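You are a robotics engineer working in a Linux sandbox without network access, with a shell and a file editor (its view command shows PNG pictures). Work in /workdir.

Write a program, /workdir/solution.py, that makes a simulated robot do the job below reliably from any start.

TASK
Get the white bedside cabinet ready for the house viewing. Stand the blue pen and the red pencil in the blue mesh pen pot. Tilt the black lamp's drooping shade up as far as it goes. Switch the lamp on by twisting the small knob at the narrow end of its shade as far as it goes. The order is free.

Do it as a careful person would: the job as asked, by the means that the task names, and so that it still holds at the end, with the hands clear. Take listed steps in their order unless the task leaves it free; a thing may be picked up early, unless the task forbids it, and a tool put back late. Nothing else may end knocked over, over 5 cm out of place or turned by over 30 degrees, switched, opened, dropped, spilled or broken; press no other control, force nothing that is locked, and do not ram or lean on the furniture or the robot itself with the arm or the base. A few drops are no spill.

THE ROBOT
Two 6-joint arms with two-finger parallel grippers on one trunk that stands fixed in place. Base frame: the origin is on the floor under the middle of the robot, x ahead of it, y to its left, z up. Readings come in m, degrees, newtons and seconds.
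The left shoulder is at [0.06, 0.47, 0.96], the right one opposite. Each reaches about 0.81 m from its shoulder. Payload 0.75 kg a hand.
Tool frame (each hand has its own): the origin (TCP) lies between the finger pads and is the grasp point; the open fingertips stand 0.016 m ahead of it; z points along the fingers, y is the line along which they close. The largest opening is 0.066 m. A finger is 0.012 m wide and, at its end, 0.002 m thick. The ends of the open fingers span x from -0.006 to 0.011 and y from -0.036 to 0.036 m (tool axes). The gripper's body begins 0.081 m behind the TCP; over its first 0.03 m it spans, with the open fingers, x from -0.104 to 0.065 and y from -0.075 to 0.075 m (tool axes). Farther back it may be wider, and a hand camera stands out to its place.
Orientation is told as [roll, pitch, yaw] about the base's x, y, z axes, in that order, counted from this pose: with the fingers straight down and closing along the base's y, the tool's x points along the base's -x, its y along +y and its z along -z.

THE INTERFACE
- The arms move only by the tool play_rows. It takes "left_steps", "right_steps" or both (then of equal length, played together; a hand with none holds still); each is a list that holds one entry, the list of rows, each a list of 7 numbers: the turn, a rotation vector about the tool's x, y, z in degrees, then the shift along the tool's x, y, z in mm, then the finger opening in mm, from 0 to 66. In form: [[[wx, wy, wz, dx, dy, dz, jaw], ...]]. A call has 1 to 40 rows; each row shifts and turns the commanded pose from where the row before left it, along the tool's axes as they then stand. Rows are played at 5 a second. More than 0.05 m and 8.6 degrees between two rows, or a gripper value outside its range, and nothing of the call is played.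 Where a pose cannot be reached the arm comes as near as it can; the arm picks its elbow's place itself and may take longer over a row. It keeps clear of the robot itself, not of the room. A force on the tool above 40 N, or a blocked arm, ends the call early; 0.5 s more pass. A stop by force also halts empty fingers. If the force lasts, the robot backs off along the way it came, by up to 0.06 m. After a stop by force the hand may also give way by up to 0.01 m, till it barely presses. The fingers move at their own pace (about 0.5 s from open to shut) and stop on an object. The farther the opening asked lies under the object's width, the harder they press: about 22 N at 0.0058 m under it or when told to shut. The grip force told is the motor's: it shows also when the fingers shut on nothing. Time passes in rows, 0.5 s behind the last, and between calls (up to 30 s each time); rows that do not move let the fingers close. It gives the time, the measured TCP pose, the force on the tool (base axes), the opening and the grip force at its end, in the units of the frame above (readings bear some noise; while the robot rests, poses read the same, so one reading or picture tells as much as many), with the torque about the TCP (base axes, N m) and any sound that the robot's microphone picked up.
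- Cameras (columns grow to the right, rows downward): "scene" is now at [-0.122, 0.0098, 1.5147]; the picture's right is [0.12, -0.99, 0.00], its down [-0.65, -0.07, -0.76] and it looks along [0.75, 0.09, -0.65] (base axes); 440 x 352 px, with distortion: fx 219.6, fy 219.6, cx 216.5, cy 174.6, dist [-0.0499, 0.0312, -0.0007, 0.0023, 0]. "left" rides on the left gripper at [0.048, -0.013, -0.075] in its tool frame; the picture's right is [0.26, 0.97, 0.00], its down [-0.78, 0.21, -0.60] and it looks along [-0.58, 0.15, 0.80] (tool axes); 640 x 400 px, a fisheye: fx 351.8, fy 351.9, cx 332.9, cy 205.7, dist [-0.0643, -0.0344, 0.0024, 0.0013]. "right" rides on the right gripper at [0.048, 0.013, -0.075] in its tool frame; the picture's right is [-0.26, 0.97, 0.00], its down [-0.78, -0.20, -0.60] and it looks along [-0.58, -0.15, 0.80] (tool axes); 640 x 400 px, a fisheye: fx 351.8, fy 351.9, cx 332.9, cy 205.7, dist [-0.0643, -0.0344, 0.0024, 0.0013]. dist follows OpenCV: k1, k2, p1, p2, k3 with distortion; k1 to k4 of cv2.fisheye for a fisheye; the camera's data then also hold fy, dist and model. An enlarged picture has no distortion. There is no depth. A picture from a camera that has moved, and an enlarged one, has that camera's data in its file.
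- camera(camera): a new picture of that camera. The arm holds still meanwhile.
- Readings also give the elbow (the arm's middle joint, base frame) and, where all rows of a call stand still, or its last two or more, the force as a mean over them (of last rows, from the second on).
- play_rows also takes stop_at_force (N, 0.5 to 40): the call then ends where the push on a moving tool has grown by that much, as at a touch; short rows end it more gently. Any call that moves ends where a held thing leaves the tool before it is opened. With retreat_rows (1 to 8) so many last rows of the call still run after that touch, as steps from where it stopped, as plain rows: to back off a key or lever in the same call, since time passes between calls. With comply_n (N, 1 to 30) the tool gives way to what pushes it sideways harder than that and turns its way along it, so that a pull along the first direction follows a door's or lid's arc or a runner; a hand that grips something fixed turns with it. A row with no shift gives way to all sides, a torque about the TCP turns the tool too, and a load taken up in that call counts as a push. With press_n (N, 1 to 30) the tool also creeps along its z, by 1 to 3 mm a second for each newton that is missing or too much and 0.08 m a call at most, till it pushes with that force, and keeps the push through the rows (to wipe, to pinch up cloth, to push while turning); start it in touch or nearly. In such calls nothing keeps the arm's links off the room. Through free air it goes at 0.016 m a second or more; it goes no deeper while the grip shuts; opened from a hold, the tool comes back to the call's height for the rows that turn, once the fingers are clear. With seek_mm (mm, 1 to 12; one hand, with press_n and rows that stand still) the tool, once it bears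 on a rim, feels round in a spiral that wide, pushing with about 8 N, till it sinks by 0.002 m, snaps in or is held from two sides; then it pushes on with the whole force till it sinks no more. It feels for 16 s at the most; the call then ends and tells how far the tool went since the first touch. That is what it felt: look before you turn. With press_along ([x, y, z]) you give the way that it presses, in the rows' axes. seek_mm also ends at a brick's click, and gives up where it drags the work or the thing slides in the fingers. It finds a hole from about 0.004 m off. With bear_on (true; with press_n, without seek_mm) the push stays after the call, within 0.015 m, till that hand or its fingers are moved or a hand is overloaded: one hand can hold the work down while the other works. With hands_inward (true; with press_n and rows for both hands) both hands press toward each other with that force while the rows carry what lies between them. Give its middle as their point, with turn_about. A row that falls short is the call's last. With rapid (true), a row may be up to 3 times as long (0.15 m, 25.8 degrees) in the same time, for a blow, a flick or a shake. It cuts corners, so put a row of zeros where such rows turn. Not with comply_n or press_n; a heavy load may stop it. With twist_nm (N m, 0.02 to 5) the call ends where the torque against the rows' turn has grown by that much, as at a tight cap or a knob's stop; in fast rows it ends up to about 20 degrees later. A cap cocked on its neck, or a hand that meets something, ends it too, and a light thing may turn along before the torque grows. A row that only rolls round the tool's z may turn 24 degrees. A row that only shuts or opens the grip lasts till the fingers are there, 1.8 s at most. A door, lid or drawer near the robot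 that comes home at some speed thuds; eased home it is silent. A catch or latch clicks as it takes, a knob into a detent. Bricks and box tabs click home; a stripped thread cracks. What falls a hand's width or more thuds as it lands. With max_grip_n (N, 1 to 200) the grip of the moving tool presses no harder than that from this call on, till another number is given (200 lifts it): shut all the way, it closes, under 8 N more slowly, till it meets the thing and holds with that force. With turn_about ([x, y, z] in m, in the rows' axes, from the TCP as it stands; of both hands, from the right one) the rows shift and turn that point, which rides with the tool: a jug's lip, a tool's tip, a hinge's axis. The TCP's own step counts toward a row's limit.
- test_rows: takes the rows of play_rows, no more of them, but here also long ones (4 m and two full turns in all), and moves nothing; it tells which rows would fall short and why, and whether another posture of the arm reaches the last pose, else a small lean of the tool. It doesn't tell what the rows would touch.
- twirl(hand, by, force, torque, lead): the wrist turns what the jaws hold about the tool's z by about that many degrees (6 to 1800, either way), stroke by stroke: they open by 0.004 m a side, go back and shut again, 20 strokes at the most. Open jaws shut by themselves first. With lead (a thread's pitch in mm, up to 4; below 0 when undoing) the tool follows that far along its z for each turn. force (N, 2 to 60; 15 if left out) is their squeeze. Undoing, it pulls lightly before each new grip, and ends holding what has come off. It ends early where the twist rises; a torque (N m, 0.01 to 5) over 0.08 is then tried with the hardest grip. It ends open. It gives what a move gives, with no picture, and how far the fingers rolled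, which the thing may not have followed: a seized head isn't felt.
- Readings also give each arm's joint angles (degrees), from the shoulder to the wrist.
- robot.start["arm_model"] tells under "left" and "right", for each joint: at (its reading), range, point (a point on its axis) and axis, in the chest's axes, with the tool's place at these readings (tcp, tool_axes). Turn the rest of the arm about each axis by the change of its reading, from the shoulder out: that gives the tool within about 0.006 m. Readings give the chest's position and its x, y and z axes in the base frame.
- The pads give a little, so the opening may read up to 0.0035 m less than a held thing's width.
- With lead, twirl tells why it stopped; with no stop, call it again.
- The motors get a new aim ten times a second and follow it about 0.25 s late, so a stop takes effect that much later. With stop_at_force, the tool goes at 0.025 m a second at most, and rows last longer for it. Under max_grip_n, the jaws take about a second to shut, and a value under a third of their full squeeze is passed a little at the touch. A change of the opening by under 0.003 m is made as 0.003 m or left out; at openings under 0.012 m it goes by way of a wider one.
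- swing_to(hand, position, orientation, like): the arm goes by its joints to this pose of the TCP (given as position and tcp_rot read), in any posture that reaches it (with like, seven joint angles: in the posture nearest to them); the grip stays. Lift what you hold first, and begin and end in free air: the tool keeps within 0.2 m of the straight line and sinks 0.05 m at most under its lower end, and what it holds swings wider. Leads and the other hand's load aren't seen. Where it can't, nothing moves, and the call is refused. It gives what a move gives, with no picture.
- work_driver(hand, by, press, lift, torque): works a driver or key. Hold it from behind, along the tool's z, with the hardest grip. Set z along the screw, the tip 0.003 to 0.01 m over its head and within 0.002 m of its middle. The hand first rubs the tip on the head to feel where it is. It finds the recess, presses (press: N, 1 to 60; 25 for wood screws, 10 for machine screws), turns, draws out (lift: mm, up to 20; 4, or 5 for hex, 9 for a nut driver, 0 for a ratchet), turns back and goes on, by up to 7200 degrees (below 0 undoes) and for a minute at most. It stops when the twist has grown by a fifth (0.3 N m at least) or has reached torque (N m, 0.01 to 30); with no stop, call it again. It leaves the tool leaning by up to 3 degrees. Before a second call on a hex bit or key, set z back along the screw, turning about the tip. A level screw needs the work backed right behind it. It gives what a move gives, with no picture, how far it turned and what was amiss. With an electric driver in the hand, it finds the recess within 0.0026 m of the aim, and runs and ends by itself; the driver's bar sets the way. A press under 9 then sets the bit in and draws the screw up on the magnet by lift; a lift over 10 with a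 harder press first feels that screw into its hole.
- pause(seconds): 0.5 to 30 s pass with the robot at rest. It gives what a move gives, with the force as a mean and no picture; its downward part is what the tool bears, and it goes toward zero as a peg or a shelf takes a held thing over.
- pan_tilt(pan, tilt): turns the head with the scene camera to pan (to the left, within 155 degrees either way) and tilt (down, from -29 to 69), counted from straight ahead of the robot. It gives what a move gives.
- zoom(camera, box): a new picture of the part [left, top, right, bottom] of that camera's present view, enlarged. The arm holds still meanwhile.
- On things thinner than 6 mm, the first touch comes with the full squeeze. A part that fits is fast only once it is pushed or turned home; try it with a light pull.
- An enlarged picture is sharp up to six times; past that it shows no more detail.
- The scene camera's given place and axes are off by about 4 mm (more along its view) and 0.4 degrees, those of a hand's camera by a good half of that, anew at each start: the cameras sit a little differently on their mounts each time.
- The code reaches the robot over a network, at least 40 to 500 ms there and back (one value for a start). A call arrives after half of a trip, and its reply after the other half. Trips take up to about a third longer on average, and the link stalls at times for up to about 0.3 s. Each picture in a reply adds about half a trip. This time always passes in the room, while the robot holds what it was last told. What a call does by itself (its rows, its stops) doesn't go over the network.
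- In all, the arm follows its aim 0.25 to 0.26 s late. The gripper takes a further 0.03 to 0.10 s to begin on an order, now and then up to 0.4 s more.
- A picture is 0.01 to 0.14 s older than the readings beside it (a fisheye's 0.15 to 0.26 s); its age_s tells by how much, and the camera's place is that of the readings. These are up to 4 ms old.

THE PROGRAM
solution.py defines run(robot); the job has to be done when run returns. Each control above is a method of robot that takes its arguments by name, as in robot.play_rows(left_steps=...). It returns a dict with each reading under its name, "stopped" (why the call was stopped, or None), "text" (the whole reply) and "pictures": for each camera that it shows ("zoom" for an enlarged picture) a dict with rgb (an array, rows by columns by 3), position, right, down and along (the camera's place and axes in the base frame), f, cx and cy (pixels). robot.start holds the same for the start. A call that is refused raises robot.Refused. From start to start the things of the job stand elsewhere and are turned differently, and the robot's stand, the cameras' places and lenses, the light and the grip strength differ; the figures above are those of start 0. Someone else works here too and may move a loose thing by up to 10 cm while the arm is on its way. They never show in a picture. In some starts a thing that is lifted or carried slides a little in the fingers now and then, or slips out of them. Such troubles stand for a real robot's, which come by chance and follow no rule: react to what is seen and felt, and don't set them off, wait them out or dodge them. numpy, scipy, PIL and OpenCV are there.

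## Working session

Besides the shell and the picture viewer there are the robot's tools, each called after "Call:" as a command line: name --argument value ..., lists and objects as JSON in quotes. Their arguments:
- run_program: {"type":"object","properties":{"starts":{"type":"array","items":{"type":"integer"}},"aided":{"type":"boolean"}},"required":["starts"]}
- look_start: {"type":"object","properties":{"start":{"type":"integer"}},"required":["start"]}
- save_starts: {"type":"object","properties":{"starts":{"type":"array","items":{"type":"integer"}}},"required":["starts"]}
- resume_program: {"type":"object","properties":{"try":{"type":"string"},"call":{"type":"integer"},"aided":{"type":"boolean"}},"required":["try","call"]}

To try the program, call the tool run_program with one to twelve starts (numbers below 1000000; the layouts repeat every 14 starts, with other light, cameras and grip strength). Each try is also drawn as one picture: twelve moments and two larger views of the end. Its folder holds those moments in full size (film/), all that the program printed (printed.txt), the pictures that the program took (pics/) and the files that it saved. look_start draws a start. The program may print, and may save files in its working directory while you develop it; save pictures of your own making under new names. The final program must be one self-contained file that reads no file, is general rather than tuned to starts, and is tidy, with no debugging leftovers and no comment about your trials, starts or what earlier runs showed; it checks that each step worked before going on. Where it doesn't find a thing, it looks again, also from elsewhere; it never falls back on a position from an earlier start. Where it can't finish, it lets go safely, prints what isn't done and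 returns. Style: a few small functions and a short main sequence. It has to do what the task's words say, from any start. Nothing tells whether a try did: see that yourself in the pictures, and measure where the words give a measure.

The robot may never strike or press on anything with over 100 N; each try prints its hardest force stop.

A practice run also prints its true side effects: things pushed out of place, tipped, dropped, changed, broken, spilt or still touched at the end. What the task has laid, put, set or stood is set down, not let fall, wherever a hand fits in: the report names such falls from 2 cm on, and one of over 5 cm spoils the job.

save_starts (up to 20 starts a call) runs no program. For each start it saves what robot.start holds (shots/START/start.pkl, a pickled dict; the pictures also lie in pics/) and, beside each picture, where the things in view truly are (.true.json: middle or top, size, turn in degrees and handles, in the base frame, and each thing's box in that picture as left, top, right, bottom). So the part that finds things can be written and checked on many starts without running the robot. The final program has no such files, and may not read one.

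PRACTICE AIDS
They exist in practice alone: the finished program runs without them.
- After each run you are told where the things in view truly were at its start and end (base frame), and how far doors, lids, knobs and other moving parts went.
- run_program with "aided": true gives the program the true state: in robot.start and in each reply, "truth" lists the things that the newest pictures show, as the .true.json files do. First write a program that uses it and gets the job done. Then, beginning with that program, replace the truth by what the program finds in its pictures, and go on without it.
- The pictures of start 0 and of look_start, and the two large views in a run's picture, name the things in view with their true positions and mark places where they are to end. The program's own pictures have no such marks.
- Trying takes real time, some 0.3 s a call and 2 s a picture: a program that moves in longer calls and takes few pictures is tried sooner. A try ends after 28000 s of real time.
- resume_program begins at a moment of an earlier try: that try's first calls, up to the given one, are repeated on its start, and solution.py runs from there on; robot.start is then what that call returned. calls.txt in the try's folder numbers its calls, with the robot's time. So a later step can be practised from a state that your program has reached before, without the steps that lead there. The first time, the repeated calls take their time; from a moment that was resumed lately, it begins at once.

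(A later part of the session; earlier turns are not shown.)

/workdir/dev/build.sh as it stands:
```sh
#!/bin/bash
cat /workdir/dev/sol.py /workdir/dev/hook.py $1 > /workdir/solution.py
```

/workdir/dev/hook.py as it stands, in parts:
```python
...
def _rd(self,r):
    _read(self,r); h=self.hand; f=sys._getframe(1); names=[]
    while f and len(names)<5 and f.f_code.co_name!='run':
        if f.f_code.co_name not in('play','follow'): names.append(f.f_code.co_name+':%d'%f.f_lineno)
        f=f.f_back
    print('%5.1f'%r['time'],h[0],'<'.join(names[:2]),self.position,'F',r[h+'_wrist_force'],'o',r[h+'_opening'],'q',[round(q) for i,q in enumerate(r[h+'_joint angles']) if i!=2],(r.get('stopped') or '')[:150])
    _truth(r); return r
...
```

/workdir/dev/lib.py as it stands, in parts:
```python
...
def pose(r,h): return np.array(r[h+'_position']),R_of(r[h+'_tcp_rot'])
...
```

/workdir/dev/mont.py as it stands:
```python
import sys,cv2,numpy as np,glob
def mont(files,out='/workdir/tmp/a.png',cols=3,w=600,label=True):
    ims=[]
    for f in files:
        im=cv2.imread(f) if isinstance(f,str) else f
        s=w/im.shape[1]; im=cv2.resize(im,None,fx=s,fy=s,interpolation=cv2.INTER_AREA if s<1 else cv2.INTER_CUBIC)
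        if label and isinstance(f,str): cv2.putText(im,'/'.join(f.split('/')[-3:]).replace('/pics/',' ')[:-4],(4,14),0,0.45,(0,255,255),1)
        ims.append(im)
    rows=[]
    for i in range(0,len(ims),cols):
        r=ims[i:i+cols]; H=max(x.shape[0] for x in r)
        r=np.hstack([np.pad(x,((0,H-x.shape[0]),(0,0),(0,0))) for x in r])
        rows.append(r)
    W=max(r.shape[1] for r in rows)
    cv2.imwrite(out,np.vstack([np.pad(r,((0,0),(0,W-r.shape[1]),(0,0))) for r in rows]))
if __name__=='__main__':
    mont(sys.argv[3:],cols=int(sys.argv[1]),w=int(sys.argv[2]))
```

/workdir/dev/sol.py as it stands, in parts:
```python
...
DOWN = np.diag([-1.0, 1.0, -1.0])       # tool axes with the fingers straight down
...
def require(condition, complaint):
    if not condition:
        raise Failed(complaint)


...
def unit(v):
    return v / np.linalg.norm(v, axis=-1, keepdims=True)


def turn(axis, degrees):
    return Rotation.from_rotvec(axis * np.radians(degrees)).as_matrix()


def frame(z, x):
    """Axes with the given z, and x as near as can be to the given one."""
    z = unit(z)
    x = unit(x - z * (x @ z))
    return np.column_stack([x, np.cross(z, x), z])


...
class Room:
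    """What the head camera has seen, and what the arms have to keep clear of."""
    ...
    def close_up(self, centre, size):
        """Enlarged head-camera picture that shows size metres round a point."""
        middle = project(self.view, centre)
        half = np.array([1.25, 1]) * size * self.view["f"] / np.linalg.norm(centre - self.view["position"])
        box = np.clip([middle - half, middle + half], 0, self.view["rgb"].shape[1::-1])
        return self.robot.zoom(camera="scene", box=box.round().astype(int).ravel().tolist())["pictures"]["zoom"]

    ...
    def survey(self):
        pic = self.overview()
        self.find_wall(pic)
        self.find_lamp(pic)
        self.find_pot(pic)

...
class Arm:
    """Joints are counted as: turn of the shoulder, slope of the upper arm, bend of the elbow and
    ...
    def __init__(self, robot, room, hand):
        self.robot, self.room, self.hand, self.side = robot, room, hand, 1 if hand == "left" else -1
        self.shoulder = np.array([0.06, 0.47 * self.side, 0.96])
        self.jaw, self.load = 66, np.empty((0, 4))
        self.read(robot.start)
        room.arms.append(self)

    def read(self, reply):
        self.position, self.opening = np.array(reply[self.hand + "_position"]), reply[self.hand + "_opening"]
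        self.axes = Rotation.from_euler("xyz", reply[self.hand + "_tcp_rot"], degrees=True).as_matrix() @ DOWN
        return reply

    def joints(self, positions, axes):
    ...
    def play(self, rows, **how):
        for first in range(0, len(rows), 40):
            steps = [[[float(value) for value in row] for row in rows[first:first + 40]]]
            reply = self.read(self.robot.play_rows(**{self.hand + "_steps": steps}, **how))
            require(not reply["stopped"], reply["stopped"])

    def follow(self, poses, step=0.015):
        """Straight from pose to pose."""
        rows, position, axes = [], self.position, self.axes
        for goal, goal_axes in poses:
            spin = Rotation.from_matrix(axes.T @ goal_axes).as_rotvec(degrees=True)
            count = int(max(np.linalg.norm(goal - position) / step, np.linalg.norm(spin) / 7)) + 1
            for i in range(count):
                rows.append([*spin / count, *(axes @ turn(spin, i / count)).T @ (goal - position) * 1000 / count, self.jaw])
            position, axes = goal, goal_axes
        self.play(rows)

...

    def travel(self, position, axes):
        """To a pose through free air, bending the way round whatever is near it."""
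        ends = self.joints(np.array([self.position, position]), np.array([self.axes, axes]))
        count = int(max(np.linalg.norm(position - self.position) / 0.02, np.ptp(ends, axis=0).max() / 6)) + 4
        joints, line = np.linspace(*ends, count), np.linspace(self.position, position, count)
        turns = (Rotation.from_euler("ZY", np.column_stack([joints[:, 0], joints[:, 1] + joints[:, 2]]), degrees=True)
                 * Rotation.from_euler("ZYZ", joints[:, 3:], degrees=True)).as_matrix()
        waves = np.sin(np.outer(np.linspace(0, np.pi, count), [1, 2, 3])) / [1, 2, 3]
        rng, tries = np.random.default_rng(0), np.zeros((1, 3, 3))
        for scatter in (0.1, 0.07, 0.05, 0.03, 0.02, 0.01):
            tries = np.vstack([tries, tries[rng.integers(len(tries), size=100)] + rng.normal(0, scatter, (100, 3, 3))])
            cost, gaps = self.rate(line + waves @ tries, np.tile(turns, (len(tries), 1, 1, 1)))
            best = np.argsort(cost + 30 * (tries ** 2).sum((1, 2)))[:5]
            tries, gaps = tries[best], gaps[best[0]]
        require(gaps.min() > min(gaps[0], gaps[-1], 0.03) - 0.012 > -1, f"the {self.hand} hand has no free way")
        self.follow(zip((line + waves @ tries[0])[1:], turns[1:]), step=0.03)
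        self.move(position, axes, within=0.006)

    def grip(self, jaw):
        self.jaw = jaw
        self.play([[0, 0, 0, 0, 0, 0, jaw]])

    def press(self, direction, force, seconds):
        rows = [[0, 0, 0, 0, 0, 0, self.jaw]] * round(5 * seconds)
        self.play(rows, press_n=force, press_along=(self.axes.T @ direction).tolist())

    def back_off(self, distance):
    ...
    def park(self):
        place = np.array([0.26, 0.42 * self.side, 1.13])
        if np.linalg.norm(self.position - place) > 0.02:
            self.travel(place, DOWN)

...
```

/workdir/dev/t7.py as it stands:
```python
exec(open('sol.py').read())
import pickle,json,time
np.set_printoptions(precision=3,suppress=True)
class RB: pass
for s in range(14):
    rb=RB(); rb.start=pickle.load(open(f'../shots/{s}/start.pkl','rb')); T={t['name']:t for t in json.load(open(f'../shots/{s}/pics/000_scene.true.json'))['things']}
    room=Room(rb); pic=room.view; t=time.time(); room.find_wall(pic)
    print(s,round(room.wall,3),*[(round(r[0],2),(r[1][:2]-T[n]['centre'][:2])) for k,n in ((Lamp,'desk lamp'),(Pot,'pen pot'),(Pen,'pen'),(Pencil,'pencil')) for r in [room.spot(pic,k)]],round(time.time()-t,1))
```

```bash
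cd /workdir/dev; sed -i "s/T\[n\]\['centre'\]\[:2\]/T.get(n,{'centre':[0,0]})['centre'][:2]/; s/round(r\[0\],2)/round(float(r[0]),2)/" t7.py; python3 t7.py | sed 's/array//g'
```

```text
0 0.62 (0.86, ([ 0.472, -0.086])) (0.41, ([0.012, 0.013])) (0.23, ([0.194, 0.004])) (0.15, ([0.014, 0.007])) 0.6
1 0.612 (0.88, ([0.006, 0.001])) (0.45, ([0.004, 0.003])) (0.24, ([-0.054,  0.198])) (0.22, ([ 0.   , -0.005])) 0.6
2 0.656 (0.83, ([ 0.516, -0.102])) (0.36, ([ 0.   , -0.007])) (0.21, ([0.184, 0.012])) (0.05, ([-0.007, -0.006])) 0.5
3 0.622 (0.86, ([0.014, 0.005])) (0.38, ([0.012, 0.007])) (0.22, ([0.084, 0.199])) (0.05, ([ 0.017, -0.006])) 0.5
4 0.608 (0.84, ([0.004, 0.001])) (0.41, ([0.006, 0.001])) (0.21, ([0.226, 0.018])) (0.06, ([0.002, 0.001])) 0.6
5 0.61 (0.88, ([ 0.004, -0.003])) (0.44, ([ 0.   , -0.003])) (0.27, ([ 0.01 , -0.023])) (0.16, ([-0.003,  0.007])) 0.5
6 0.616 (0.85, ([ 0.008, -0.001])) (0.45, ([0.006, 0.006])) (0.24, ([0.062, 0.137])) (0.14, ([0.014, 0.002])) 0.5
7 0.612 (0.84, ([0.006, 0.009])) (0.41, ([0.005, 0.012])) (0.22, ([ 0.134, -0.159])) (0.08, ([-0.001,  0.003])) 0.5
8 0.664 (0.87, ([ 0.518, -0.094])) (0.4, ([0.01 , 0.002])) (0.22, ([0.137, 0.054])) (0.12, ([0.004, 0.001])) 0.5
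9 0.612 (0.87, ([0.008, 0.005])) (0.44, ([0.005, 0.004])) (0.25, ([-0.139,  0.166])) (0.11, ([0.004, 0.007])) 0.5
10 0.622 (0.84, ([ 0.012, -0.001])) (0.39, ([0.011, 0.003])) (0.22, ([0.12 , 0.018])) (0.18, ([0.005, 0.006])) 0.5
11 0.61 (0.87, ([0.004, 0.003])) (0.46, ([0.002, 0.007])) (0.25, ([0.083, 0.243])) (0.14, ([ 0.001, -0.002])) 0.5
12 0.622 (0.85, ([ 0.016, -0.007])) (0.4, ([ 0.014, -0.001])) (0.23, ([0.177, 0.138])) (0.25, ([ 0.005, -0.003])) 0.5
13 0.614 (0.9, ([0.01 , 0.003])) (0.37, ([0.005, 0.005])) (0.22, ([ 0.121, -0.015])) (0.19, ([0.011, 0.007])) 0.5
```

Call:
run_program --starts '[5]' --aided true

```text
start 5: the program crashed; ended at 166 s after 63 calls; force stops 0; side effects: none; picture: runs/010_start5/film.png
truly, at the start (base frame, m): pen middle [0.34, 0.121, 0.725], turned 119.0 degrees; pen pot middle [0.408, 0.267, 0.769], turned 179.0 degrees; pencil middle [0.557, 0.085, 0.724], turned 108.0 degrees; lamp shade middle [0.447, -0.001, 0.986], turned to -28.0 degrees (shut -30.0, open 35.0); lamp switch middle [0.454, -0.053, 1.063], turned to -0.0 degrees (shut 0.0, open 90.0); desk lamp middle [0.46, -0.095, 0.871], turned -82.0 degrees
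truly, at the end (base frame, m): pen middle [0.34, 0.121, 0.725], turned 119.0 degrees; pen pot middle [0.408, 0.267, 0.769], turned 179.0 degrees; pencil middle [0.557, 0.085, 0.724], turned 108.0 degrees; lamp shade middle [0.466, 0.0, 1.046], turned to 33.8 degrees (shut -30.0, open 35.0); lamp switch middle [0.469, -0.092, 1.036], turned to 60.5 degrees (shut 0.0, open 90.0); desk lamp middle [0.469, -0.096, 0.871], turned -89.0 degrees
truly, parts that move: lamp shade turns from -30 (shut) to 35 (open) degrees: -28 at the start, -28.3 to 35 on the way, 33.8 at the end; lamp switch turns from 0 (shut) to 90 (open) degrees: -0 at the start, -0 to 60.5 on the way, 60.5 at the end; tide pools book cover turns from 0 (shut) to 180 (open) degrees: -0 at the start, -0 to -0 on the way, -0 at the end
0.0, 1.046] 33.9 None None
     T lamp switch [0.469, -0.092, 1.036] 60.4 None None
     T desk lamp [0.469, -0.096, 0.872] None -89.0 0
time: 159.7
left_position: [0.2567, 0.4221, 1.1302]
left_tcp_rot: [-0.1, 0.0, -0.1]
left_wrist_force: [0.2, 0.2, 0.3]
left_moment: [0.01, 0.01, -0.04]
left_opening: 0.0
left_grasp_force: 18.8
left_joint angles: [13.6, -27.9, 0.0, 103.0, 0.2, 104.8, 13.5]
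left_elbow: [-0.0249, 0.4909, 1.253]
right_position: [0.4549, -0.0863, 1.0175]
right_tcp_rot: [-90.9, -44.2, -178.8]
right_wrist_force: [-13.0, -5.1, -0.8]
right_moment: [-0.08, 0.01, -0.29]
right_opening: 0.0085
right_grasp_force: 15.6
right_joint angles: [24.9, 28.8, 0.0, 97.8, 105.6, 71.1, -175.3]
right_elbow: [0.2379, -0.387, 1.1941]
chest position: [-0.0001, -0.0002, 0.96]
chest axes: [[1.0, 0.0, 0.0], [0.0, 1.0, 0.0], [0.0, 0.0, 1.0]]
head pan, tilt: [1.2, 46.9]
heard: click
fingers rolled: -63.0
strokes: 4
stopped: the arm has no room for the strokes
161.8 r grip:433 [ 0.4566 -0.0866  1.0196] F [-7.9, -4.7, 0.1] o 0.0394 q [25, 29, 98, 106, 71, -175] 
     T lamp shade [0.466, 0.0, 1.046] 33.9 None None
     T lamp switch [0.469, -0.092, 1.036] 60.5 None None
     T desk lamp [0.469, -0.096, 0.871] None -89.0 0
163.3 r move:408<back_off:440 [ 0.4601 -0.0951  1.0191] F [9.7, 6.3, -1.6] o 0.0394 q [24, 29, 98, 106, 72, -176] 
     T lamp shade [0.466, 0.0, 1.046] 33.8 None None
165.4 r move:408<back_off:440 [ 0.4597 -0.1454  1.0135] F [15.9, 5.6, -7.0] o 0.0394 q [17, 27, 103, 101, 77, -176] 
  FAILED: the right hand has no free way
Traceback (most recent call last):
  File "solution.py", line 588, in run
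    right.grip(40); right.back_off(.06); right.park()
                                         ~~~~~~~~~~^^
  File "solution.py", line 445, in park
    self.travel(place, DOWN)
    ~~~~~~~~~~~^^^^^^^^^^^^^
  File "solution.py", line 427, in travel
    require(gaps.min() > min(gaps[0], gaps[-1], 0.03) - 0.012 > -1, f"the {self.hand} hand has no free way")
    ~~~~~~~^^^^^^^^^^^^^^^^^^^^^^^^^^^^^^^^^^^^^^^^^^^^^^^^^^^^^^^^^^^^^^^^^^^^^^^^^^^^^^^^^^^^^^^^^^^^^^^^^
  File "solution.py", line 575, in require
    _req(c,why)
    ~~~~^^^^^^^
  File "solution.py", line 29, in require
    raise Failed(complaint)
<run_path>.Failed: the right hand has no free way
```

```bash
cd /workdir; grep -v '^left_\|^right_\|^chest' runs/010_start5/printed.txt | cut -c1-220 | head -170; python3 dev/mont.py 4 480 runs/010_start5/fit*.png $(ls runs/010_start5/pics/*zoom.png | tail -4)
```

```text
  0.0 l __init__:333 [0.3034 0.1831 1.1457] F [-0.3, -0.9, -0.4] o 0.066 q [50, 7, 65, 0, 109, 50] 
     T pen [0.34, 0.121, 0.725] None 119.0 0
     T pen pot [0.408, 0.267, 0.769] None 179.0 0
     T pencil [0.557, 0.085, 0.724] None 108.0 0
     T lamp shade [0.447, -0.001, 0.986] -28.0 None None
     T lamp switch [0.454, -0.053, 1.063] -0.0 None None
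     T desk lamp [0.46, -0.095, 0.871] None -82.0 0
  0.0 r __init__:333 [ 0.2733 -0.0982  1.1454] F [-0.5, 0.8, 0.6] o 0.066 q [60, 20, 46, 0, 115, 60] 
  4.0 l travel:428<park:445 [0.2626 0.4207 1.1289] F [11.1, -4.3, 9.0] o 0.066 q [13, -27, 102, 0, 105, 13] 
  5.3 l move:408<travel:429 [0.2607 0.421  1.1294] F [10.5, -0.2, 6.3] o 0.066 q [13, -27, 103, 0, 105, 13] 
 10.2 r travel:428<park:445 [ 0.262  -0.4196  1.1286] F [10.6, 3.8, 8.4] o 0.066 q [14, -27, 102, 1, 105, 14] 
 11.3 r move:408<travel:429 [ 0.2603 -0.4211  1.1297] F [10.6, 3.0, 9.4] o 0.066 q [13, -27, 103, 0, 105, 14] 
  FIT 01 Lamp share 0.99 at [ 0.4613 -0.0985  0.7143] moved mm [ 9.3 -0.5 -5.7] rot [-0.2  0.6  8. ] tilt -27.9 cap moved [ 6.2  0.9 -5.8]
  FIT 02 Pot share 0.96 at [0.4052 0.263  0.7196] moved mm [-0.8 -1.  -0.4] rot [-0.2  0.   0. ] z [0.    0.003 1.   ]
wall 0.6080000000000003
  CHOOSE (-25, 15) cost 1.6 gaps [0.066 0.026] joints [[13, 40, 113, 110, 63, -153], [24, 49, 100, 119, 56, -152]]
 16.9 r grip:433<hold_stem:472 [ 0.2597 -0.4215  1.1291] F [8.4, 2.9, 4.5] o 0.066 q [13, -27, 103, 0, 105, 14] 
 24.6 r travel:428<hold_stem:473 [ 0.4422 -0.21    0.8818] F [0.9, -1.6, 4.5] o 0.066 q [13, 28, 124, 109, 63, -152] 
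     T lamp cord [0.602, -0.125, 0.505] None None None
 26.0 r move:408<travel:429 [ 0.4425 -0.2099  0.8744] F [3.6, -0.7, 4.4] o 0.066 q [13, 29, 124, 110, 63, -154] 
  FIT 03 Lamp share 0.58 at [ 0.4356 -0.1026  0.7015] moved mm [-25.8  -4.1 -12.8] rot [-5.7 -0.2  1. ] tilt -28.0 cap moved [-28.4  29.  -19.5]
 30.3 r move:408<hold_stem:475 [ 0.4279 -0.1515  0.8465] F [-10.6, -6.5, 6.2] o 0.066 q [24, 31, 121, 117, 53, -155] 
 31.5 r move:408<hold_stem:475 [ 0.432  -0.1494  0.8493] F [-10.0, -7.0, 6.6] o 0.066 q [24, 31, 120, 117, 53, -154] 
 32.6 r move:408<hold_stem:475 [ 0.4319 -0.1488  0.8495] F [-6.0, -3.1, 1.5] o 0.066 q [24, 31, 120, 117, 53, -154] 
 33.8 r move:408<hold_stem:475 [ 0.4315 -0.1483  0.8503] F [-9.3, -2.7, 5.1] o 0.066 q [24, 31, 120, 117, 53, -154] 
  FIT 04 Lamp share 0.58 at [ 0.4379 -0.0979  0.706 ] moved mm [2.3 4.7 4.5] rot [0.9 0.  1.2] tilt -28.1 cap moved [ 0.9 -0.5  5.7]
 37.6 r move:408<hold_stem:477 [ 0.444  -0.1163  0.848 ] F [-11.3, -7.9, 6.4] o 0.066 q [27, 35, 114, 118, 51, -152] 
 38.8 r move:408<hold_stem:477 [ 0.4448 -0.1153  0.842 ] F [-10.5, -6.2, 7.6] o 0.066 q [27, 36, 113, 118, 52, -152] 
     T tide pools book cover [0.452, 0.048, 0.445] -0.0 None None
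 40.5 r grip:433<hold_stem:478 [ 0.4447 -0.1141  0.8419] F [-6.2, -4.3, 8.0] o 0.0085 q [27, 36, 113, 118, 52, -154] 
     T lamp shade [0.446, -0.002, 0.986] -28.0 None None
     T lamp switch [0.454, -0.054, 1.063] 0.0 None None
     T desk lamp [0.461, -0.095, 0.871] None -81.0 0
     T lamp cord [0.603, -0.125, 0.505] None None None
  CHOOSE (-10, 10) cost 25.4 gaps [ 0.042  0.003 -0.001] joints [[-80, 62, 65, 96, 75, -155], [-69, 71, 49, 100, 64, -149], [-66, 43, 79, 94, 63, -117]]
 41.7 l grip:433<push_shade_up:487 [0.2578 0.4208 1.1295] F [2.7, -0.4, 0.2] o 0.066 q [14, -28, 103, 0, 105, 13] 
     T lamp switch [0.454, -0.053, 1.063] 0.0 None None
 49.8 l travel:428<push_shade_up:488 [ 0.3514 -0.048   0.905 ] F [-2.3, 6.9, 5.8] o 0.066 q [80, 51, 76, -96, 75, 154] 
     T lamp shade [0.447, -0.001, 0.986] -28.2 None None
     T lamp switch [0.455, -0.053, 1.063] 0.0 None None
     T desk lamp [0.461, -0.095, 0.871] None -82.0 0
 51.0 l move:408<travel:429 [ 0.3518 -0.0498  0.9053] F [0.3, -3.1, 3.9] o 0.066 q [79, 51, 76, -96, 75, 155] 
  FIT 05 Lamp share 0.95 at [ 0.4436 -0.1014  0.715 ] moved mm [-17.7  -2.9   0.6] rot [-2.8  3.8 -1. ] tilt -27.6 cap moved [ 5.2 13.1 -2.7]
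 54.8 l grip:433<push_shade_up:490 [ 0.3512 -0.0509  0.9037] F [1.3, -7.9, 0.5] o 0.0 q [79, 51, 76, -97, 74, 156] 
 56.3 l move:408<push_shade_up:491 [ 0.3709 -0.035   0.8908] F [4.8, -20.9, -9.9] o 0.0 q [77, 49, 81, -96, 69, 158] 
 57.7 l move:408<push_shade_up:491 [ 0.3731 -0.0348  0.9087] F [3.9, -18.2, -8.5] o 0.0 q [76, 47, 81, -96, 69, 159] 
     T lamp shade [0.447, -0.001, 0.986] -28.3 None None
     T lamp switch [0.455, -0.052, 1.063] 0.0 None None
 60.5 l move:408<push_shade_up:492 [ 0.4484 -0.0477  0.9199] F [-10.2, 20.2, 5.3] o 0.0 q [69, 51, 70, -98, 61, 154] 
     T lamp shade [0.449, -0.001, 0.986] -28.3 None None
     T lamp switch [0.456, -0.052, 1.063] 0.0 None None
     T desk lamp [0.461, -0.094, 0.871] None -82.0 0
 62.1 l move:408<push_shade_up:492 [ 0.4562 -0.0454  0.898 ] F [-6.9, 15.5, 5.6] o 0.0 q [68, 54, 68, -99, 61, 154] 
     T lamp shade [0.449, 0.0, 0.986] -28.3 None None
 63.3 l move:408<push_shade_up:492 [ 0.4561 -0.0452  0.8985] F [4.1, -7.3, 1.7] o 0.0 q [68, 54, 68, -99, 61, 154] 
 70.1 l push_shade_up:493<raise_shade:502 [0.4442 0.0517 0.9554] F [6.3, -14.1, -12.5] o 0.0 q [65, 32, 94, -92, 58, 119] 
     T lamp shade [0.461, 0.0, 1.039] 20.7 None None
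     T lamp switch [0.469, -0.092, 1.048] 0.0 None None
     T desk lamp [0.467, -0.096, 0.874] None -85.0 2
     T lamp cord [0.602, -0.124, 0.505] None None None
 76.2 l press:437<push_shade_up:494 [0.4473 0.0496 1.0029] F [-0.7, 1.7, -17.4] o 0.0 q [64, 27, 90, -86, 58, 108] 
     T lamp shade [0.474, -0.013, 1.056] 35.0 None None
     T lamp switch [0.472, -0.104, 1.039] 0.0 None None
     T desk lamp [0.471, -0.098, 0.875] None -91.0 3
     T lamp cord [0.601, -0.125, 0.506] None None None
 77.8 l move:408<push_shade_up:495 [0.448  0.0476 1.0054] F [1.5, -8.1, -3.4] o 0.0 q [64, 27, 90, -88, 58, 112] 
     T lamp shade [0.474, -0.014, 1.057] 35.0 None None
     T lamp switch [0.472, -0.106, 1.04] 0.0 None None
     T desk lamp [0.471, -0.098, 0.876] None -91.0 4
     T lamp cord [0.601, -0.124, 0.506] None None None
 79.3 l move:408<push_shade_up:495 [0.4479 0.0486 0.9944] F [0.5, -2.7, 6.0] o 0.0 q [64, 28, 91, -88, 58, 112] 
     T lamp shade [0.473, -0.003, 1.05] 35.0 None None
     T lamp switch [0.471, -0.095, 1.037] 0.0 None None
     T desk lamp [0.469, -0.096, 0.873] None -91.0 1
     T lamp cord [0.6, -0.126, 0.508] None None None
 80.7 l move:408<push_shade_up:495 [0.4491 0.0498 0.9807] F [0.7, -3.4, 5.2] o 0.0 q [64, 29, 91, -88, 58, 112] 
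     T lamp shade [0.467, 0.001, 1.047] 35.0 None None
     T lamp switch [0.467, -0.091, 1.035] 0.0 None None
     T desk lamp [0.466, -0.095, 0.871] None -91.0 0
 83.9 l move:408<back_off:440 [0.3557 0.0535 0.9895] F [7.2, -17.4, -5.5] o 0.0 q [76, 23, 100, -83, 67, 112] 
     T lamp shade [0.467, 0.001, 1.047] 34.9 None None
     T lamp switch [0.466, -0.091, 1.035] 0.0 None None
 85.5 l move:408<back_off:440 [0.3524 0.0561 1.0047] F [2.1, 0.3, -9.0] o 0.0 q [76, 21, 100, -83, 68, 112] 
     T lamp switch [0.466, -0.091, 1.036] 0.0 None None
 87.1 r grip:433<raise_shade:503 [ 0.446  -0.113   0.8413] F [-2.7, -1.6, 2.8] o 0.0656 q [28, 36, 113, 118, 52, -152] 
 90.0 r move:408<back_off:440 [ 0.423  -0.1957  0.8595] F [12.3, 4.5, -11.3] o 0.0656 q [16, 28, 125, 109, 58, -153] 
 91.5 r move:408<back_off:440 [ 0.4241 -0.1952  0.8716] F [11.9, 5.0, -11.2] o 0.0656 q [16, 26, 125, 109, 58, -152] 
  FIT 06 Lamp share 0.33 at [ 0.465  -0.0977  0.7182] moved mm [3.7 0.8 3.9] rot [ 0.4  0.8 15.5] tilt 11.5 cap moved [  4.9 -25.3  -2.2]
  FIT 07 Lamp share 0.32 at [ 0.4671 -0.098   0.7154] moved mm [ 9.1  0.  -4.6] rot [0.2 0.3 4.9] tilt -0.8 cap moved [  8.3 -17.5  -7.2]
  FIT 08 Lamp share 0.32 at [ 0.4644 -0.0974  0.7193] moved mm [ 6.4  0.6 -0.7] rot [ 0.1  0.8 -8.8] tilt 7.8 cap moved [ 25.2 -16.9  -5.6]
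  FIT 09 Lamp share 0.88 at [ 0.4668 -0.098   0.7158] moved mm [ 8.8 -0.  -4.2] rot [-0.   0.8 30.3] tilt 35.6 cap moved [-11.1 -26.3 -21.7]
105.0 l travel:428<park:445 [0.2624 0.4248 1.1314] F [11.3, -2.5, 7.8] o 0.0 q [10, -28, 103, 3, 104, 11] 
106.1 l move:408<travel:429 [0.2594 0.422  1.131 ] F [7.3, 0.1, 6.9] o 0.0 q [13, -28, 103, 0, 105, 13] 
  CHOOSE (-60,) cost 4.8 gaps [0.043 0.014] joints [[18, 38, 105, 109, 86, -84], [22, 43, 85, 110, 78, -70]]
107.4 r grip:433<switch_on:518 [ 0.4228 -0.1956  0.8747] F [4.7, 1.7, -6.8] o 0.0656 q [16, 26, 126, 109, 58, -152] 
111.7 r travel:428<switch_on:519 [ 0.4086 -0.16    0.9931] F [-11.1, -3.6, 2.4] o 0.0656 q [18, 25, 117, 108, 85, -85] 
112.8 r move:408<travel:429 [ 0.4089 -0.1587  0.9904] F [-12.2, -3.7, 5.2] o 0.0656 q [18, 26, 116, 108, 86, -84] 
  FIT 10 Lamp share 1.00 at [ 0.4473 -0.1064  0.7004] moved mm [-19.5  -8.4 -15.4] rot [-5.4 -0.2  1.2] tilt 35.2 cap moved [-21.   21.3 -18. ]
117.0 r move:408<switch_on:521 [ 0.416  -0.114   0.9921] F [-12.4, -7.0, 2.5] o 0.0656 q [24, 26, 110, 108, 77, -78] 
  FIT 11 Lamp share 0.98 at [ 0.4503 -0.1084  0.7044] moved mm [ 3.  -2.1  3.9] rot [ 0.1 -0.2 -0.6] tilt 35.2 cap moved [ 2.2 -2.6  4. ]
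121.2 r move:408<switch_on:523 [ 0.4503 -0.0993  1.0174] F [-14.1, -6.2, 3.3] o 0.0656 q [23, 28, 100, 106, 74, -71] 
122.4 r move:408<switch_on:523 [ 0.4532 -0.0996  1.0163] F [-14.3, -6.9, 2.5] o 0.0656 q [23, 28, 99, 105, 74, -70] 
  FIT 12 Lamp share 1.00 at [ 0.456  -0.1101  0.7055] moved mm [ 5.7 -1.7  1.1] rot [ 0.2 -0.7 -0.9] tilt 35.2 cap moved [ 2.6 -2.7  1.2]
125.9 r move:408<switch_on:525 [ 0.4555 -0.0898  1.017 ] F [-13.6, -6.4, 2.5] o 0.0656 q [25, 29, 99, 107, 72, -71] 
127.1 r move:408<switch_on:525 [ 0.4551 -0.0875  1.0183] F [-14.7, -7.8, 4.0] o 0.0656 q [25, 29, 99, 108, 72, -71] 
129.4 r grip:433 [ 0.455  -0.0854  1.0211] F [-8.8, -4.2, 2.9] o 0.0085 q [25, 29, 98, 108, 72, -71] 
     T lamp shade [0.468, 0.001, 1.046] 34.2 None None
     T lamp switch [0.467, -0.091, 1.036] 0.2 None None
     T desk lamp [0.467, -0.095, 0.871] None -91.0 0
159.7 r  [ 0.4549 -0.0863  1.0175] F [-13.0, -5.1, -0.8] o 0.0085 q [25, 29, 98, 106, 71, -175] the arm has no room for the strokes
     T lamp shade [0.467, 0.0, 1.046] 33.9 None None
     T lamp switch [0.469, -0.092, 1.036] 60.4 None None
     T desk lamp [0.469, -0.096, 0.872] None -89.0 0
time: 159.7
head pan, tilt: [1.2, 46.9]
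heard: click
fingers rolled: -63.0
strokes: 4
stopped: the arm has no room for the strokes
161.8 r grip:433 [ 0.4566 -0.0866  1.0196] F [-7.9, -4.7, 0.1] o 0.0394 q [25, 29, 98, 106, 71, -175] 
     T lamp shade [0.466, 0.0, 1.046] 33.9 None None
     T lamp switch [0.469, -0.092, 1.036] 60.5 None None
     T desk lamp [0.469, -0.096, 0.871] None -89.0 0
163.3 r move:408<back_off:440 [ 0.4601 -0.0951  1.0191] F [9.7, 6.3, -1.6] o 0.0394 q [24, 29, 98, 106, 72, -176] 
     T lamp shade [0.466, 0.0, 1.046] 33.8 None None
165.4 r move:408<back_off:440 [ 0.4597 -0.1454  1.0135] F [15.9, 5.6, -7.0] o 0.0394 q [17, 27, 103, 101, 77, -176] 
  FAILED: the right hand has no free way
Traceback (most recent call last):
  File "solution.py", line 588, in run
    right.grip(40); right.back_off(.06); right.park()
                                         ~~~~~~~~~~^^
  File "solution.py", line 445, in park
    self.travel(place, DOWN)
    ~~~~~~~~~~~^^^^^^^^^^^^^
  File "solution.py", line 427, in travel
    require(gaps.min() > min(gaps[0], gaps[-1], 0.03) - 0.012 > -1, f"the {self.hand} hand has no free way")
    ~~~~~~~^^^^^^^^^^^^^^^^^^^^^^^^^^^^^^^^^^^^^^^^^^^^^^^^^^^^^^^^^^^^^^^^^^^^^^^^^^^^^^^^^^^^^^^^^^^^^^^^^
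  File "solution.py", line 575, in require
    _req(c,why)
    ~~~~^^^^^^^
  File "solution.py", line 29, in require
    raise Failed(complaint)
<run_path>.Failed: the right hand has no free way
```

View /workdir/tmp/a.png

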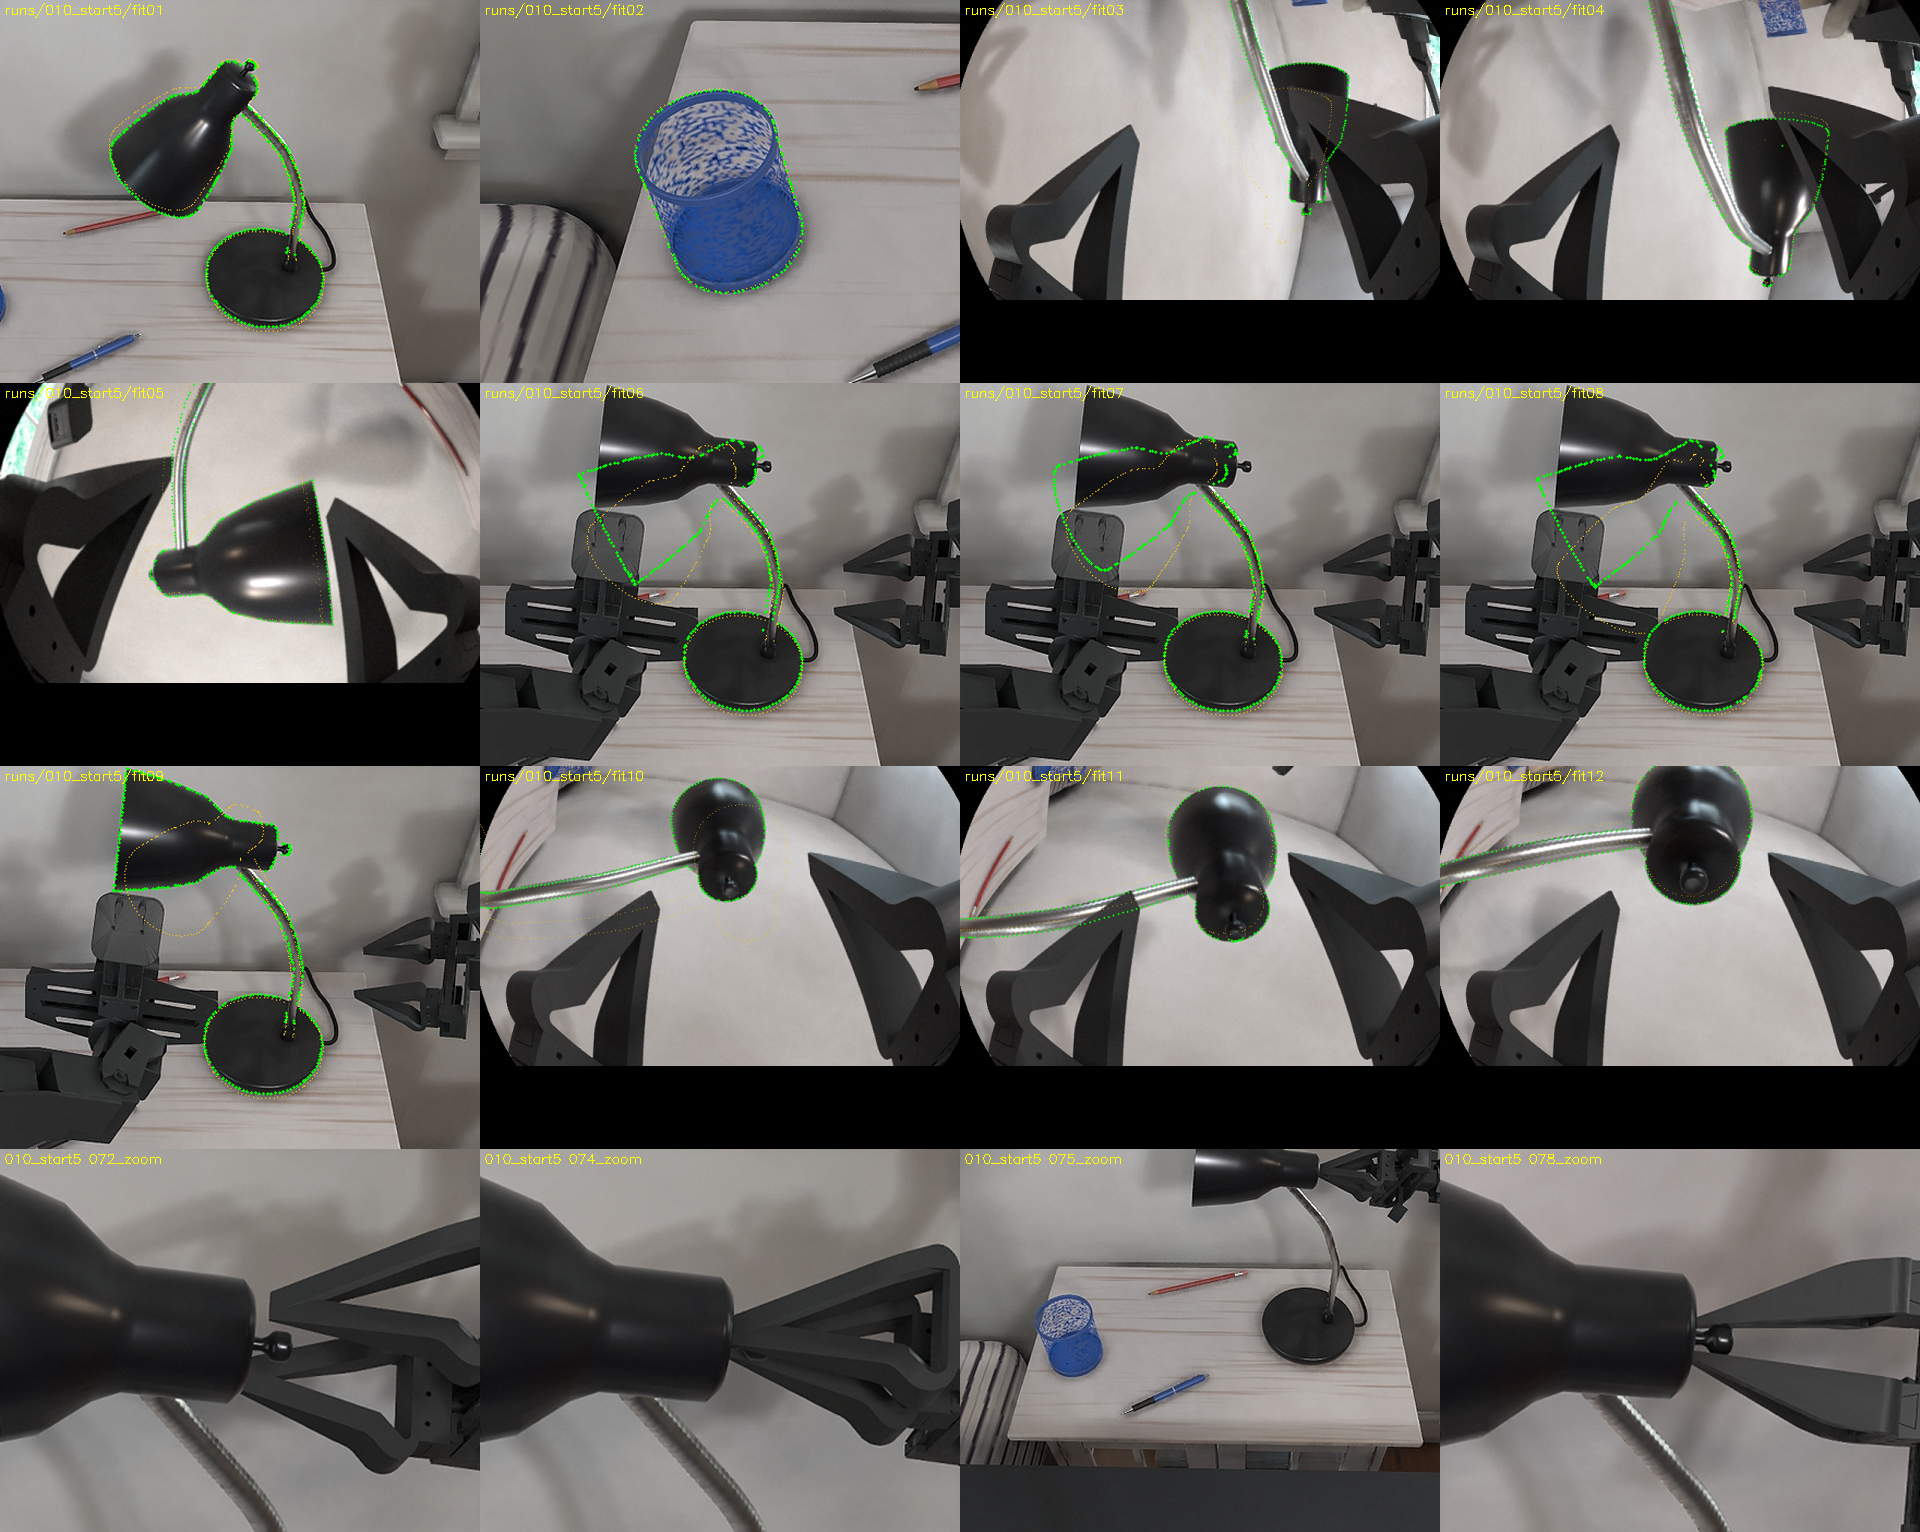

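```bash
cd /workdir/dev; python3 - <<'E'
s=open('sol.py').read()
a=s.index('    def follow('); b=s.index('    def travel(')
s=s[:a]+'''    def follow(self, poses, step):
        """Straight from pose to pose."""
        rows = []
        for position, axes in poses:
            (before, held), self.aim = self.aim, (position, axes)
            spin = Rotation.from_matrix(held.T @ axes).as_rotvec(degrees=True)
            count = int(max(np.linalg.norm(position - before) / step, np.linalg.norm(spin) / 7)) + 1
            shift = (position - before) * 1000 / count
            rows += [[*spin / count, *shift @ held @ turn(spin, i / count), self.jaw] for i in range(count)]
        self.play(rows)

    def move(self, position, axes, within=0.0015):
        """Straight to a pose, aiming beyond it as far as the soft joints stop short of it."""
        lead, twist = np.zeros(3), np.zeros(3)
        for _ in range(6):
            self.follow([(position + lead, turn(twist, 1) @ axes)], step=0.01)
            if np.linalg.norm(position - self.position) < within:
                return
            lead = np.clip(lead + position - self.position, -0.014, 0.014)
            twist = np.clip(twist + Rotation.from_matrix(axes @ self.axes.T).as_rotvec(degrees=True), -3, 3)
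        require(np.linalg.norm(position - self.position) < 0.015, f"the {self.hand} hand did not get there")

'''+s[b:]
s=s.replace('''        self.read(robot.start)
        room''','''        self.read(robot.start)
        self.aim = self.position, self.axes
        room''')
s=s.replace('''    def press(self, direction, force, seconds):
        rows = [[0, 0, 0, 0, 0, 0, self.jaw]] * round(5 * seconds)
        self.play(rows, press_n=force, press_along=(self.axes.T @ direction).tolist())
''','''    def press_down(self, force, seconds, **how):
        rows = [[0, 0, 0, 0, 0, 0, self.jaw]] * round(5 * seconds)
        self.play(rows, press_n=force, press_along=(-Z @ self.axes).tolist(), **how)

    def relax(self):
        """Aim at the very pose that the hand is in."""
        orientation = Rotation.from_matrix(self.axes @ DOWN).as_euler("xyz", degrees=True)
        self.aim = self.position, self.axes
        self.read(self.robot.swing_to(hand=self.hand, position=self.position.tolist(),
                                      orientation=orientation.tolist(), like=self.posture))
''')
s=s.replace('''@ DOWN
        return reply''','''@ DOWN
        self.posture = reply[self.hand + "_joint angles"]
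        return reply''')
open('sol.py','w').write(s)
h=open('hook.py').read()
h=h.replace("""self.position,'F',""","""self.position,*(['lag',((self.aim[0]-self.position)*1000).round(1),Rotation.from_matrix(self.aim[1]@self.axes.T).as_rotvec(degrees=True).round(1)] if hasattr(self,'aim') else []),'F',""")
h=h.replace("""(r.get('stopped') or '')[:150])""","""(r.get('stopped') or '')[:150],r.get('heard') or '',*(['M',r[h+'_moment']] if MOM[0] else []))""").replace("_n=[0];","_n=[0]; MOM=[0];")
open('hook.py','w').write(h)
E
cat > e2.py <<'E'
def run(robot):
    room=Room(robot); left,right=Arm(robot,room,'left'),Arm(robot,room,'right')
    left.park(); right.park(); room.survey(); print('wall',room.wall)
    for P,el in ((np.array([.42,.16,.765]),65),(np.array([.49,.17,.765]),55)):
        d=unit(np.array([1,-.8,0]))
        R=frame(d*np.cos(np.radians(el))-Z*np.sin(np.radians(el)),-d)
        left.grip(24)
        left.travel(P+[0,0,.03],R); left.move(P,R)
        left.press_down(3,3); left.press_down(3,1.6); print(left.read(robot.pause(seconds=.5))['text'][-300:])
        room.close_up(left.position,.07); robot.camera(camera='left')
        left.grip(14); left.grip(0)
        left.relax()
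        for i in range(3): left.follow([(left.aim[0]+.005*Z,left.aim[1])],.01)
        left.move(P,R)
        left.press_down(3,3)
        left.aim=left.position,left.axes
        for i in range(5): left.follow([(left.aim[0]+.005*Z,left.aim[1])],.01)
        left.relax()
    left.park()
E
./build.sh e2.py
```

```text
(no output)
```

Call:
run_program --starts '[5]'

```text
start 5: the program crashed; ended at 66 s after 37 calls; force stops 0; side effects: none; picture: runs/011_start5/film.png
truly, at the start (base frame, m): pen middle [0.34, 0.121, 0.725], turned 119.0 degrees; pen pot middle [0.408, 0.267, 0.769], turned 179.0 degrees; pencil middle [0.557, 0.085, 0.724], turned 108.0 degrees; lamp shade middle [0.447, -0.001, 0.986], turned to -28.0 degrees (shut -30.0, open 35.0); lamp switch middle [0.454, -0.053, 1.063], turned to -0.0 degrees (shut 0.0, open 90.0); desk lamp middle [0.46, -0.095, 0.871], turned -82.0 degrees
truly, at the end (base frame, m): pen middle [0.34, 0.121, 0.725], turned 119.0 degrees; pen pot middle [0.401, 0.275, 0.769], turned 178.0 degrees; pencil middle [0.557, 0.085, 0.724], turned 108.0 degrees; lamp shade middle [0.447, -0.001, 0.986], turned to -28.0 degrees (shut -30.0, open 35.0); desk lamp middle [0.46, -0.095, 0.871], turned -82.0 degrees; tide pools book cover middle [0.452, 0.048, 0.445], turned to -0.0 degrees (shut 0.0, open 180.0); book middle [0.45, 0.048, 0.436], turned -90.0 degrees; cabinet left door middle [0.308, 0.165, 0.43], turned to 0.0 degrees (shut 0.0, open 105.0); cabinet right door middle [0.308, -0.072, 0.43], turned to 0.0 degrees (shut 0.0, open 105.0); lamp cord middle [0.602, -0.125, 0.505]
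truly, parts that move: lamp shade turns from -30 (shut) to 35 (open) degrees: -28 at the start, -28 to -28 on the way, -28 at the end; lamp switch turns from 0 (shut) to 90 (open) degrees: -0 at the start, -0 to -0 on the way, -0 at the end; tide pools book cover turns from 0 (shut) to 180 (open) degrees: -0 at the start, -0 to -0 on the way, -0 at the end; cabinet left door turns from 0 (shut) to 105 (open) degrees: 0 at the start, 0 to 0 on the way, 0 at the end; cabinet right door turns from 0 (shut) to 105 (open) degrees: 0 at the start, 0 to 0 on the way, 0 at the end
 15.8] [-1.4 -1.3  0.8] F [11.3, -9.4, -7.8] o 0.0 q [41, 33, 111, -4, 13, 7]  
 49.2 l move:411 [0.4177 0.163  0.7585] lag [ 6.1 -6.1 20.5] [-1.9 -2.2 -0.2] F [8.0, -8.2, -9.0] o 0.0 q [41, 32, 111, -6, 13, 8]  
 50.4 l move:411 [0.4204 0.1597 0.7605] lag [ 5.7 -5.8 18.5] [-1.8 -1.9  0. ] F [10.1, -9.4, -8.0] o 0.0 q [41, 32, 111, -6, 12, 8]  
 51.6 l move:411 [0.4204 0.1595 0.7607] lag [ 5.3 -5.3 18.3] [-1.6 -1.5 -0.2] F [6.9, -4.4, -9.7] o 0.0 q [41, 32, 111, -6, 11, 9]  
 52.8 l move:411 [0.4183 0.1592 0.7605] lag [ 7.  -4.5 18.5] [-1.4 -1.6  0.2] F [4.0, -5.3, -9.0] o 0.0 q [41, 32, 111, -4, 12, 6]  
 56.7 l press_down:442 [0.4206 0.1572 0.7459] lag [ 4.7 -2.5 33.1] [-0.8 -0.7  0.4] F [-10.7, 8.9, 9.4] o 0.0 q [41, 35, 111, -6, 8, 8]  
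 58.1 l  [0.4208 0.157  0.746 ] lag [-0.2  0.2  4.9] [0. 0. 0.] F [-5.3, 4.1, 2.0] o 0.0 q [41, 35, 111, -6, 8, 7]  
 59.3 l  [0.4197 0.1583 0.7451] lag [ 0.9 -1.1 10.8] [-0.4 -0.3  0.2] F [-2.0, 1.4, -3.6] o 0.0 q [41, 35, 111, -5, 9, 7]  
 60.5 l  [0.4183 0.1594 0.7447] lag [ 2.3 -2.2 16.2] [-0.8 -0.9 -0. ] F [3.2, -2.8, -9.3] o 0.0 q [41, 35, 111, -5, 10, 7]  
 61.7 l  [0.4177 0.1599 0.7471] lag [ 2.9 -2.7 18.8] [-0.9 -1.2 -0.2] F [3.7, -3.8, -10.9] o 0.0 q [41, 34, 111, -4, 10, 6]  
 63.0 l  [0.4187 0.1593 0.7524] lag [ 1.9 -2.1 18.5] [-0.7 -1.1 -0.2] F [6.8, -6.7, -12.0] o 0.0 q [41, 34, 111, -4, 11, 6]  
 64.2 l relax:448 [0.4172 0.1604 0.7497] lag [ 1.5 -1.1  2.7] [-0.4 -0.3 -0. ] F [-3.1, 4.3, 5.7] o 0.0 q [41, 34, 111, -4, 11, 6]  
 65.7 l grip:438 [0.4173 0.1603 0.7494] lag [ 1.4 -1.   3. ] [-0.3 -0.3  0.1] F [2.7, -2.8, 4.5] o 0.0241 q [41, 34, 111, -4, 11, 6]  
  FAILED: the left hand has no free way
Traceback (most recent call last):
  File "solution.py", line 595, in run
    left.travel(P+[0,0,.03],R); left.move(P,R)
    ~~~~~~~~~~~^^^^^^^^^^^^^^^
  File "solution.py", line 432, in travel
    require(gaps.min() > min(gaps[0], gaps[-1], 0.03) - 0.012 > -1, f"the {self.hand} hand has no free way")
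    ~~~~~~~^^^^^^^^^^^^^^^^^^^^^^^^^^^^^^^^^^^^^^^^^^^^^^^^^^^^^^^^^^^^^^^^^^^^^^^^^^^^^^^^^^^^^^^^^^^^^^^^^
  File "solution.py", line 587, in require
    _req(c,why)
    ~~~~^^^^^^^
  File "solution.py", line 29, in require
    raise Failed(complaint)
<run_path>.Failed: the left hand has no free way
```

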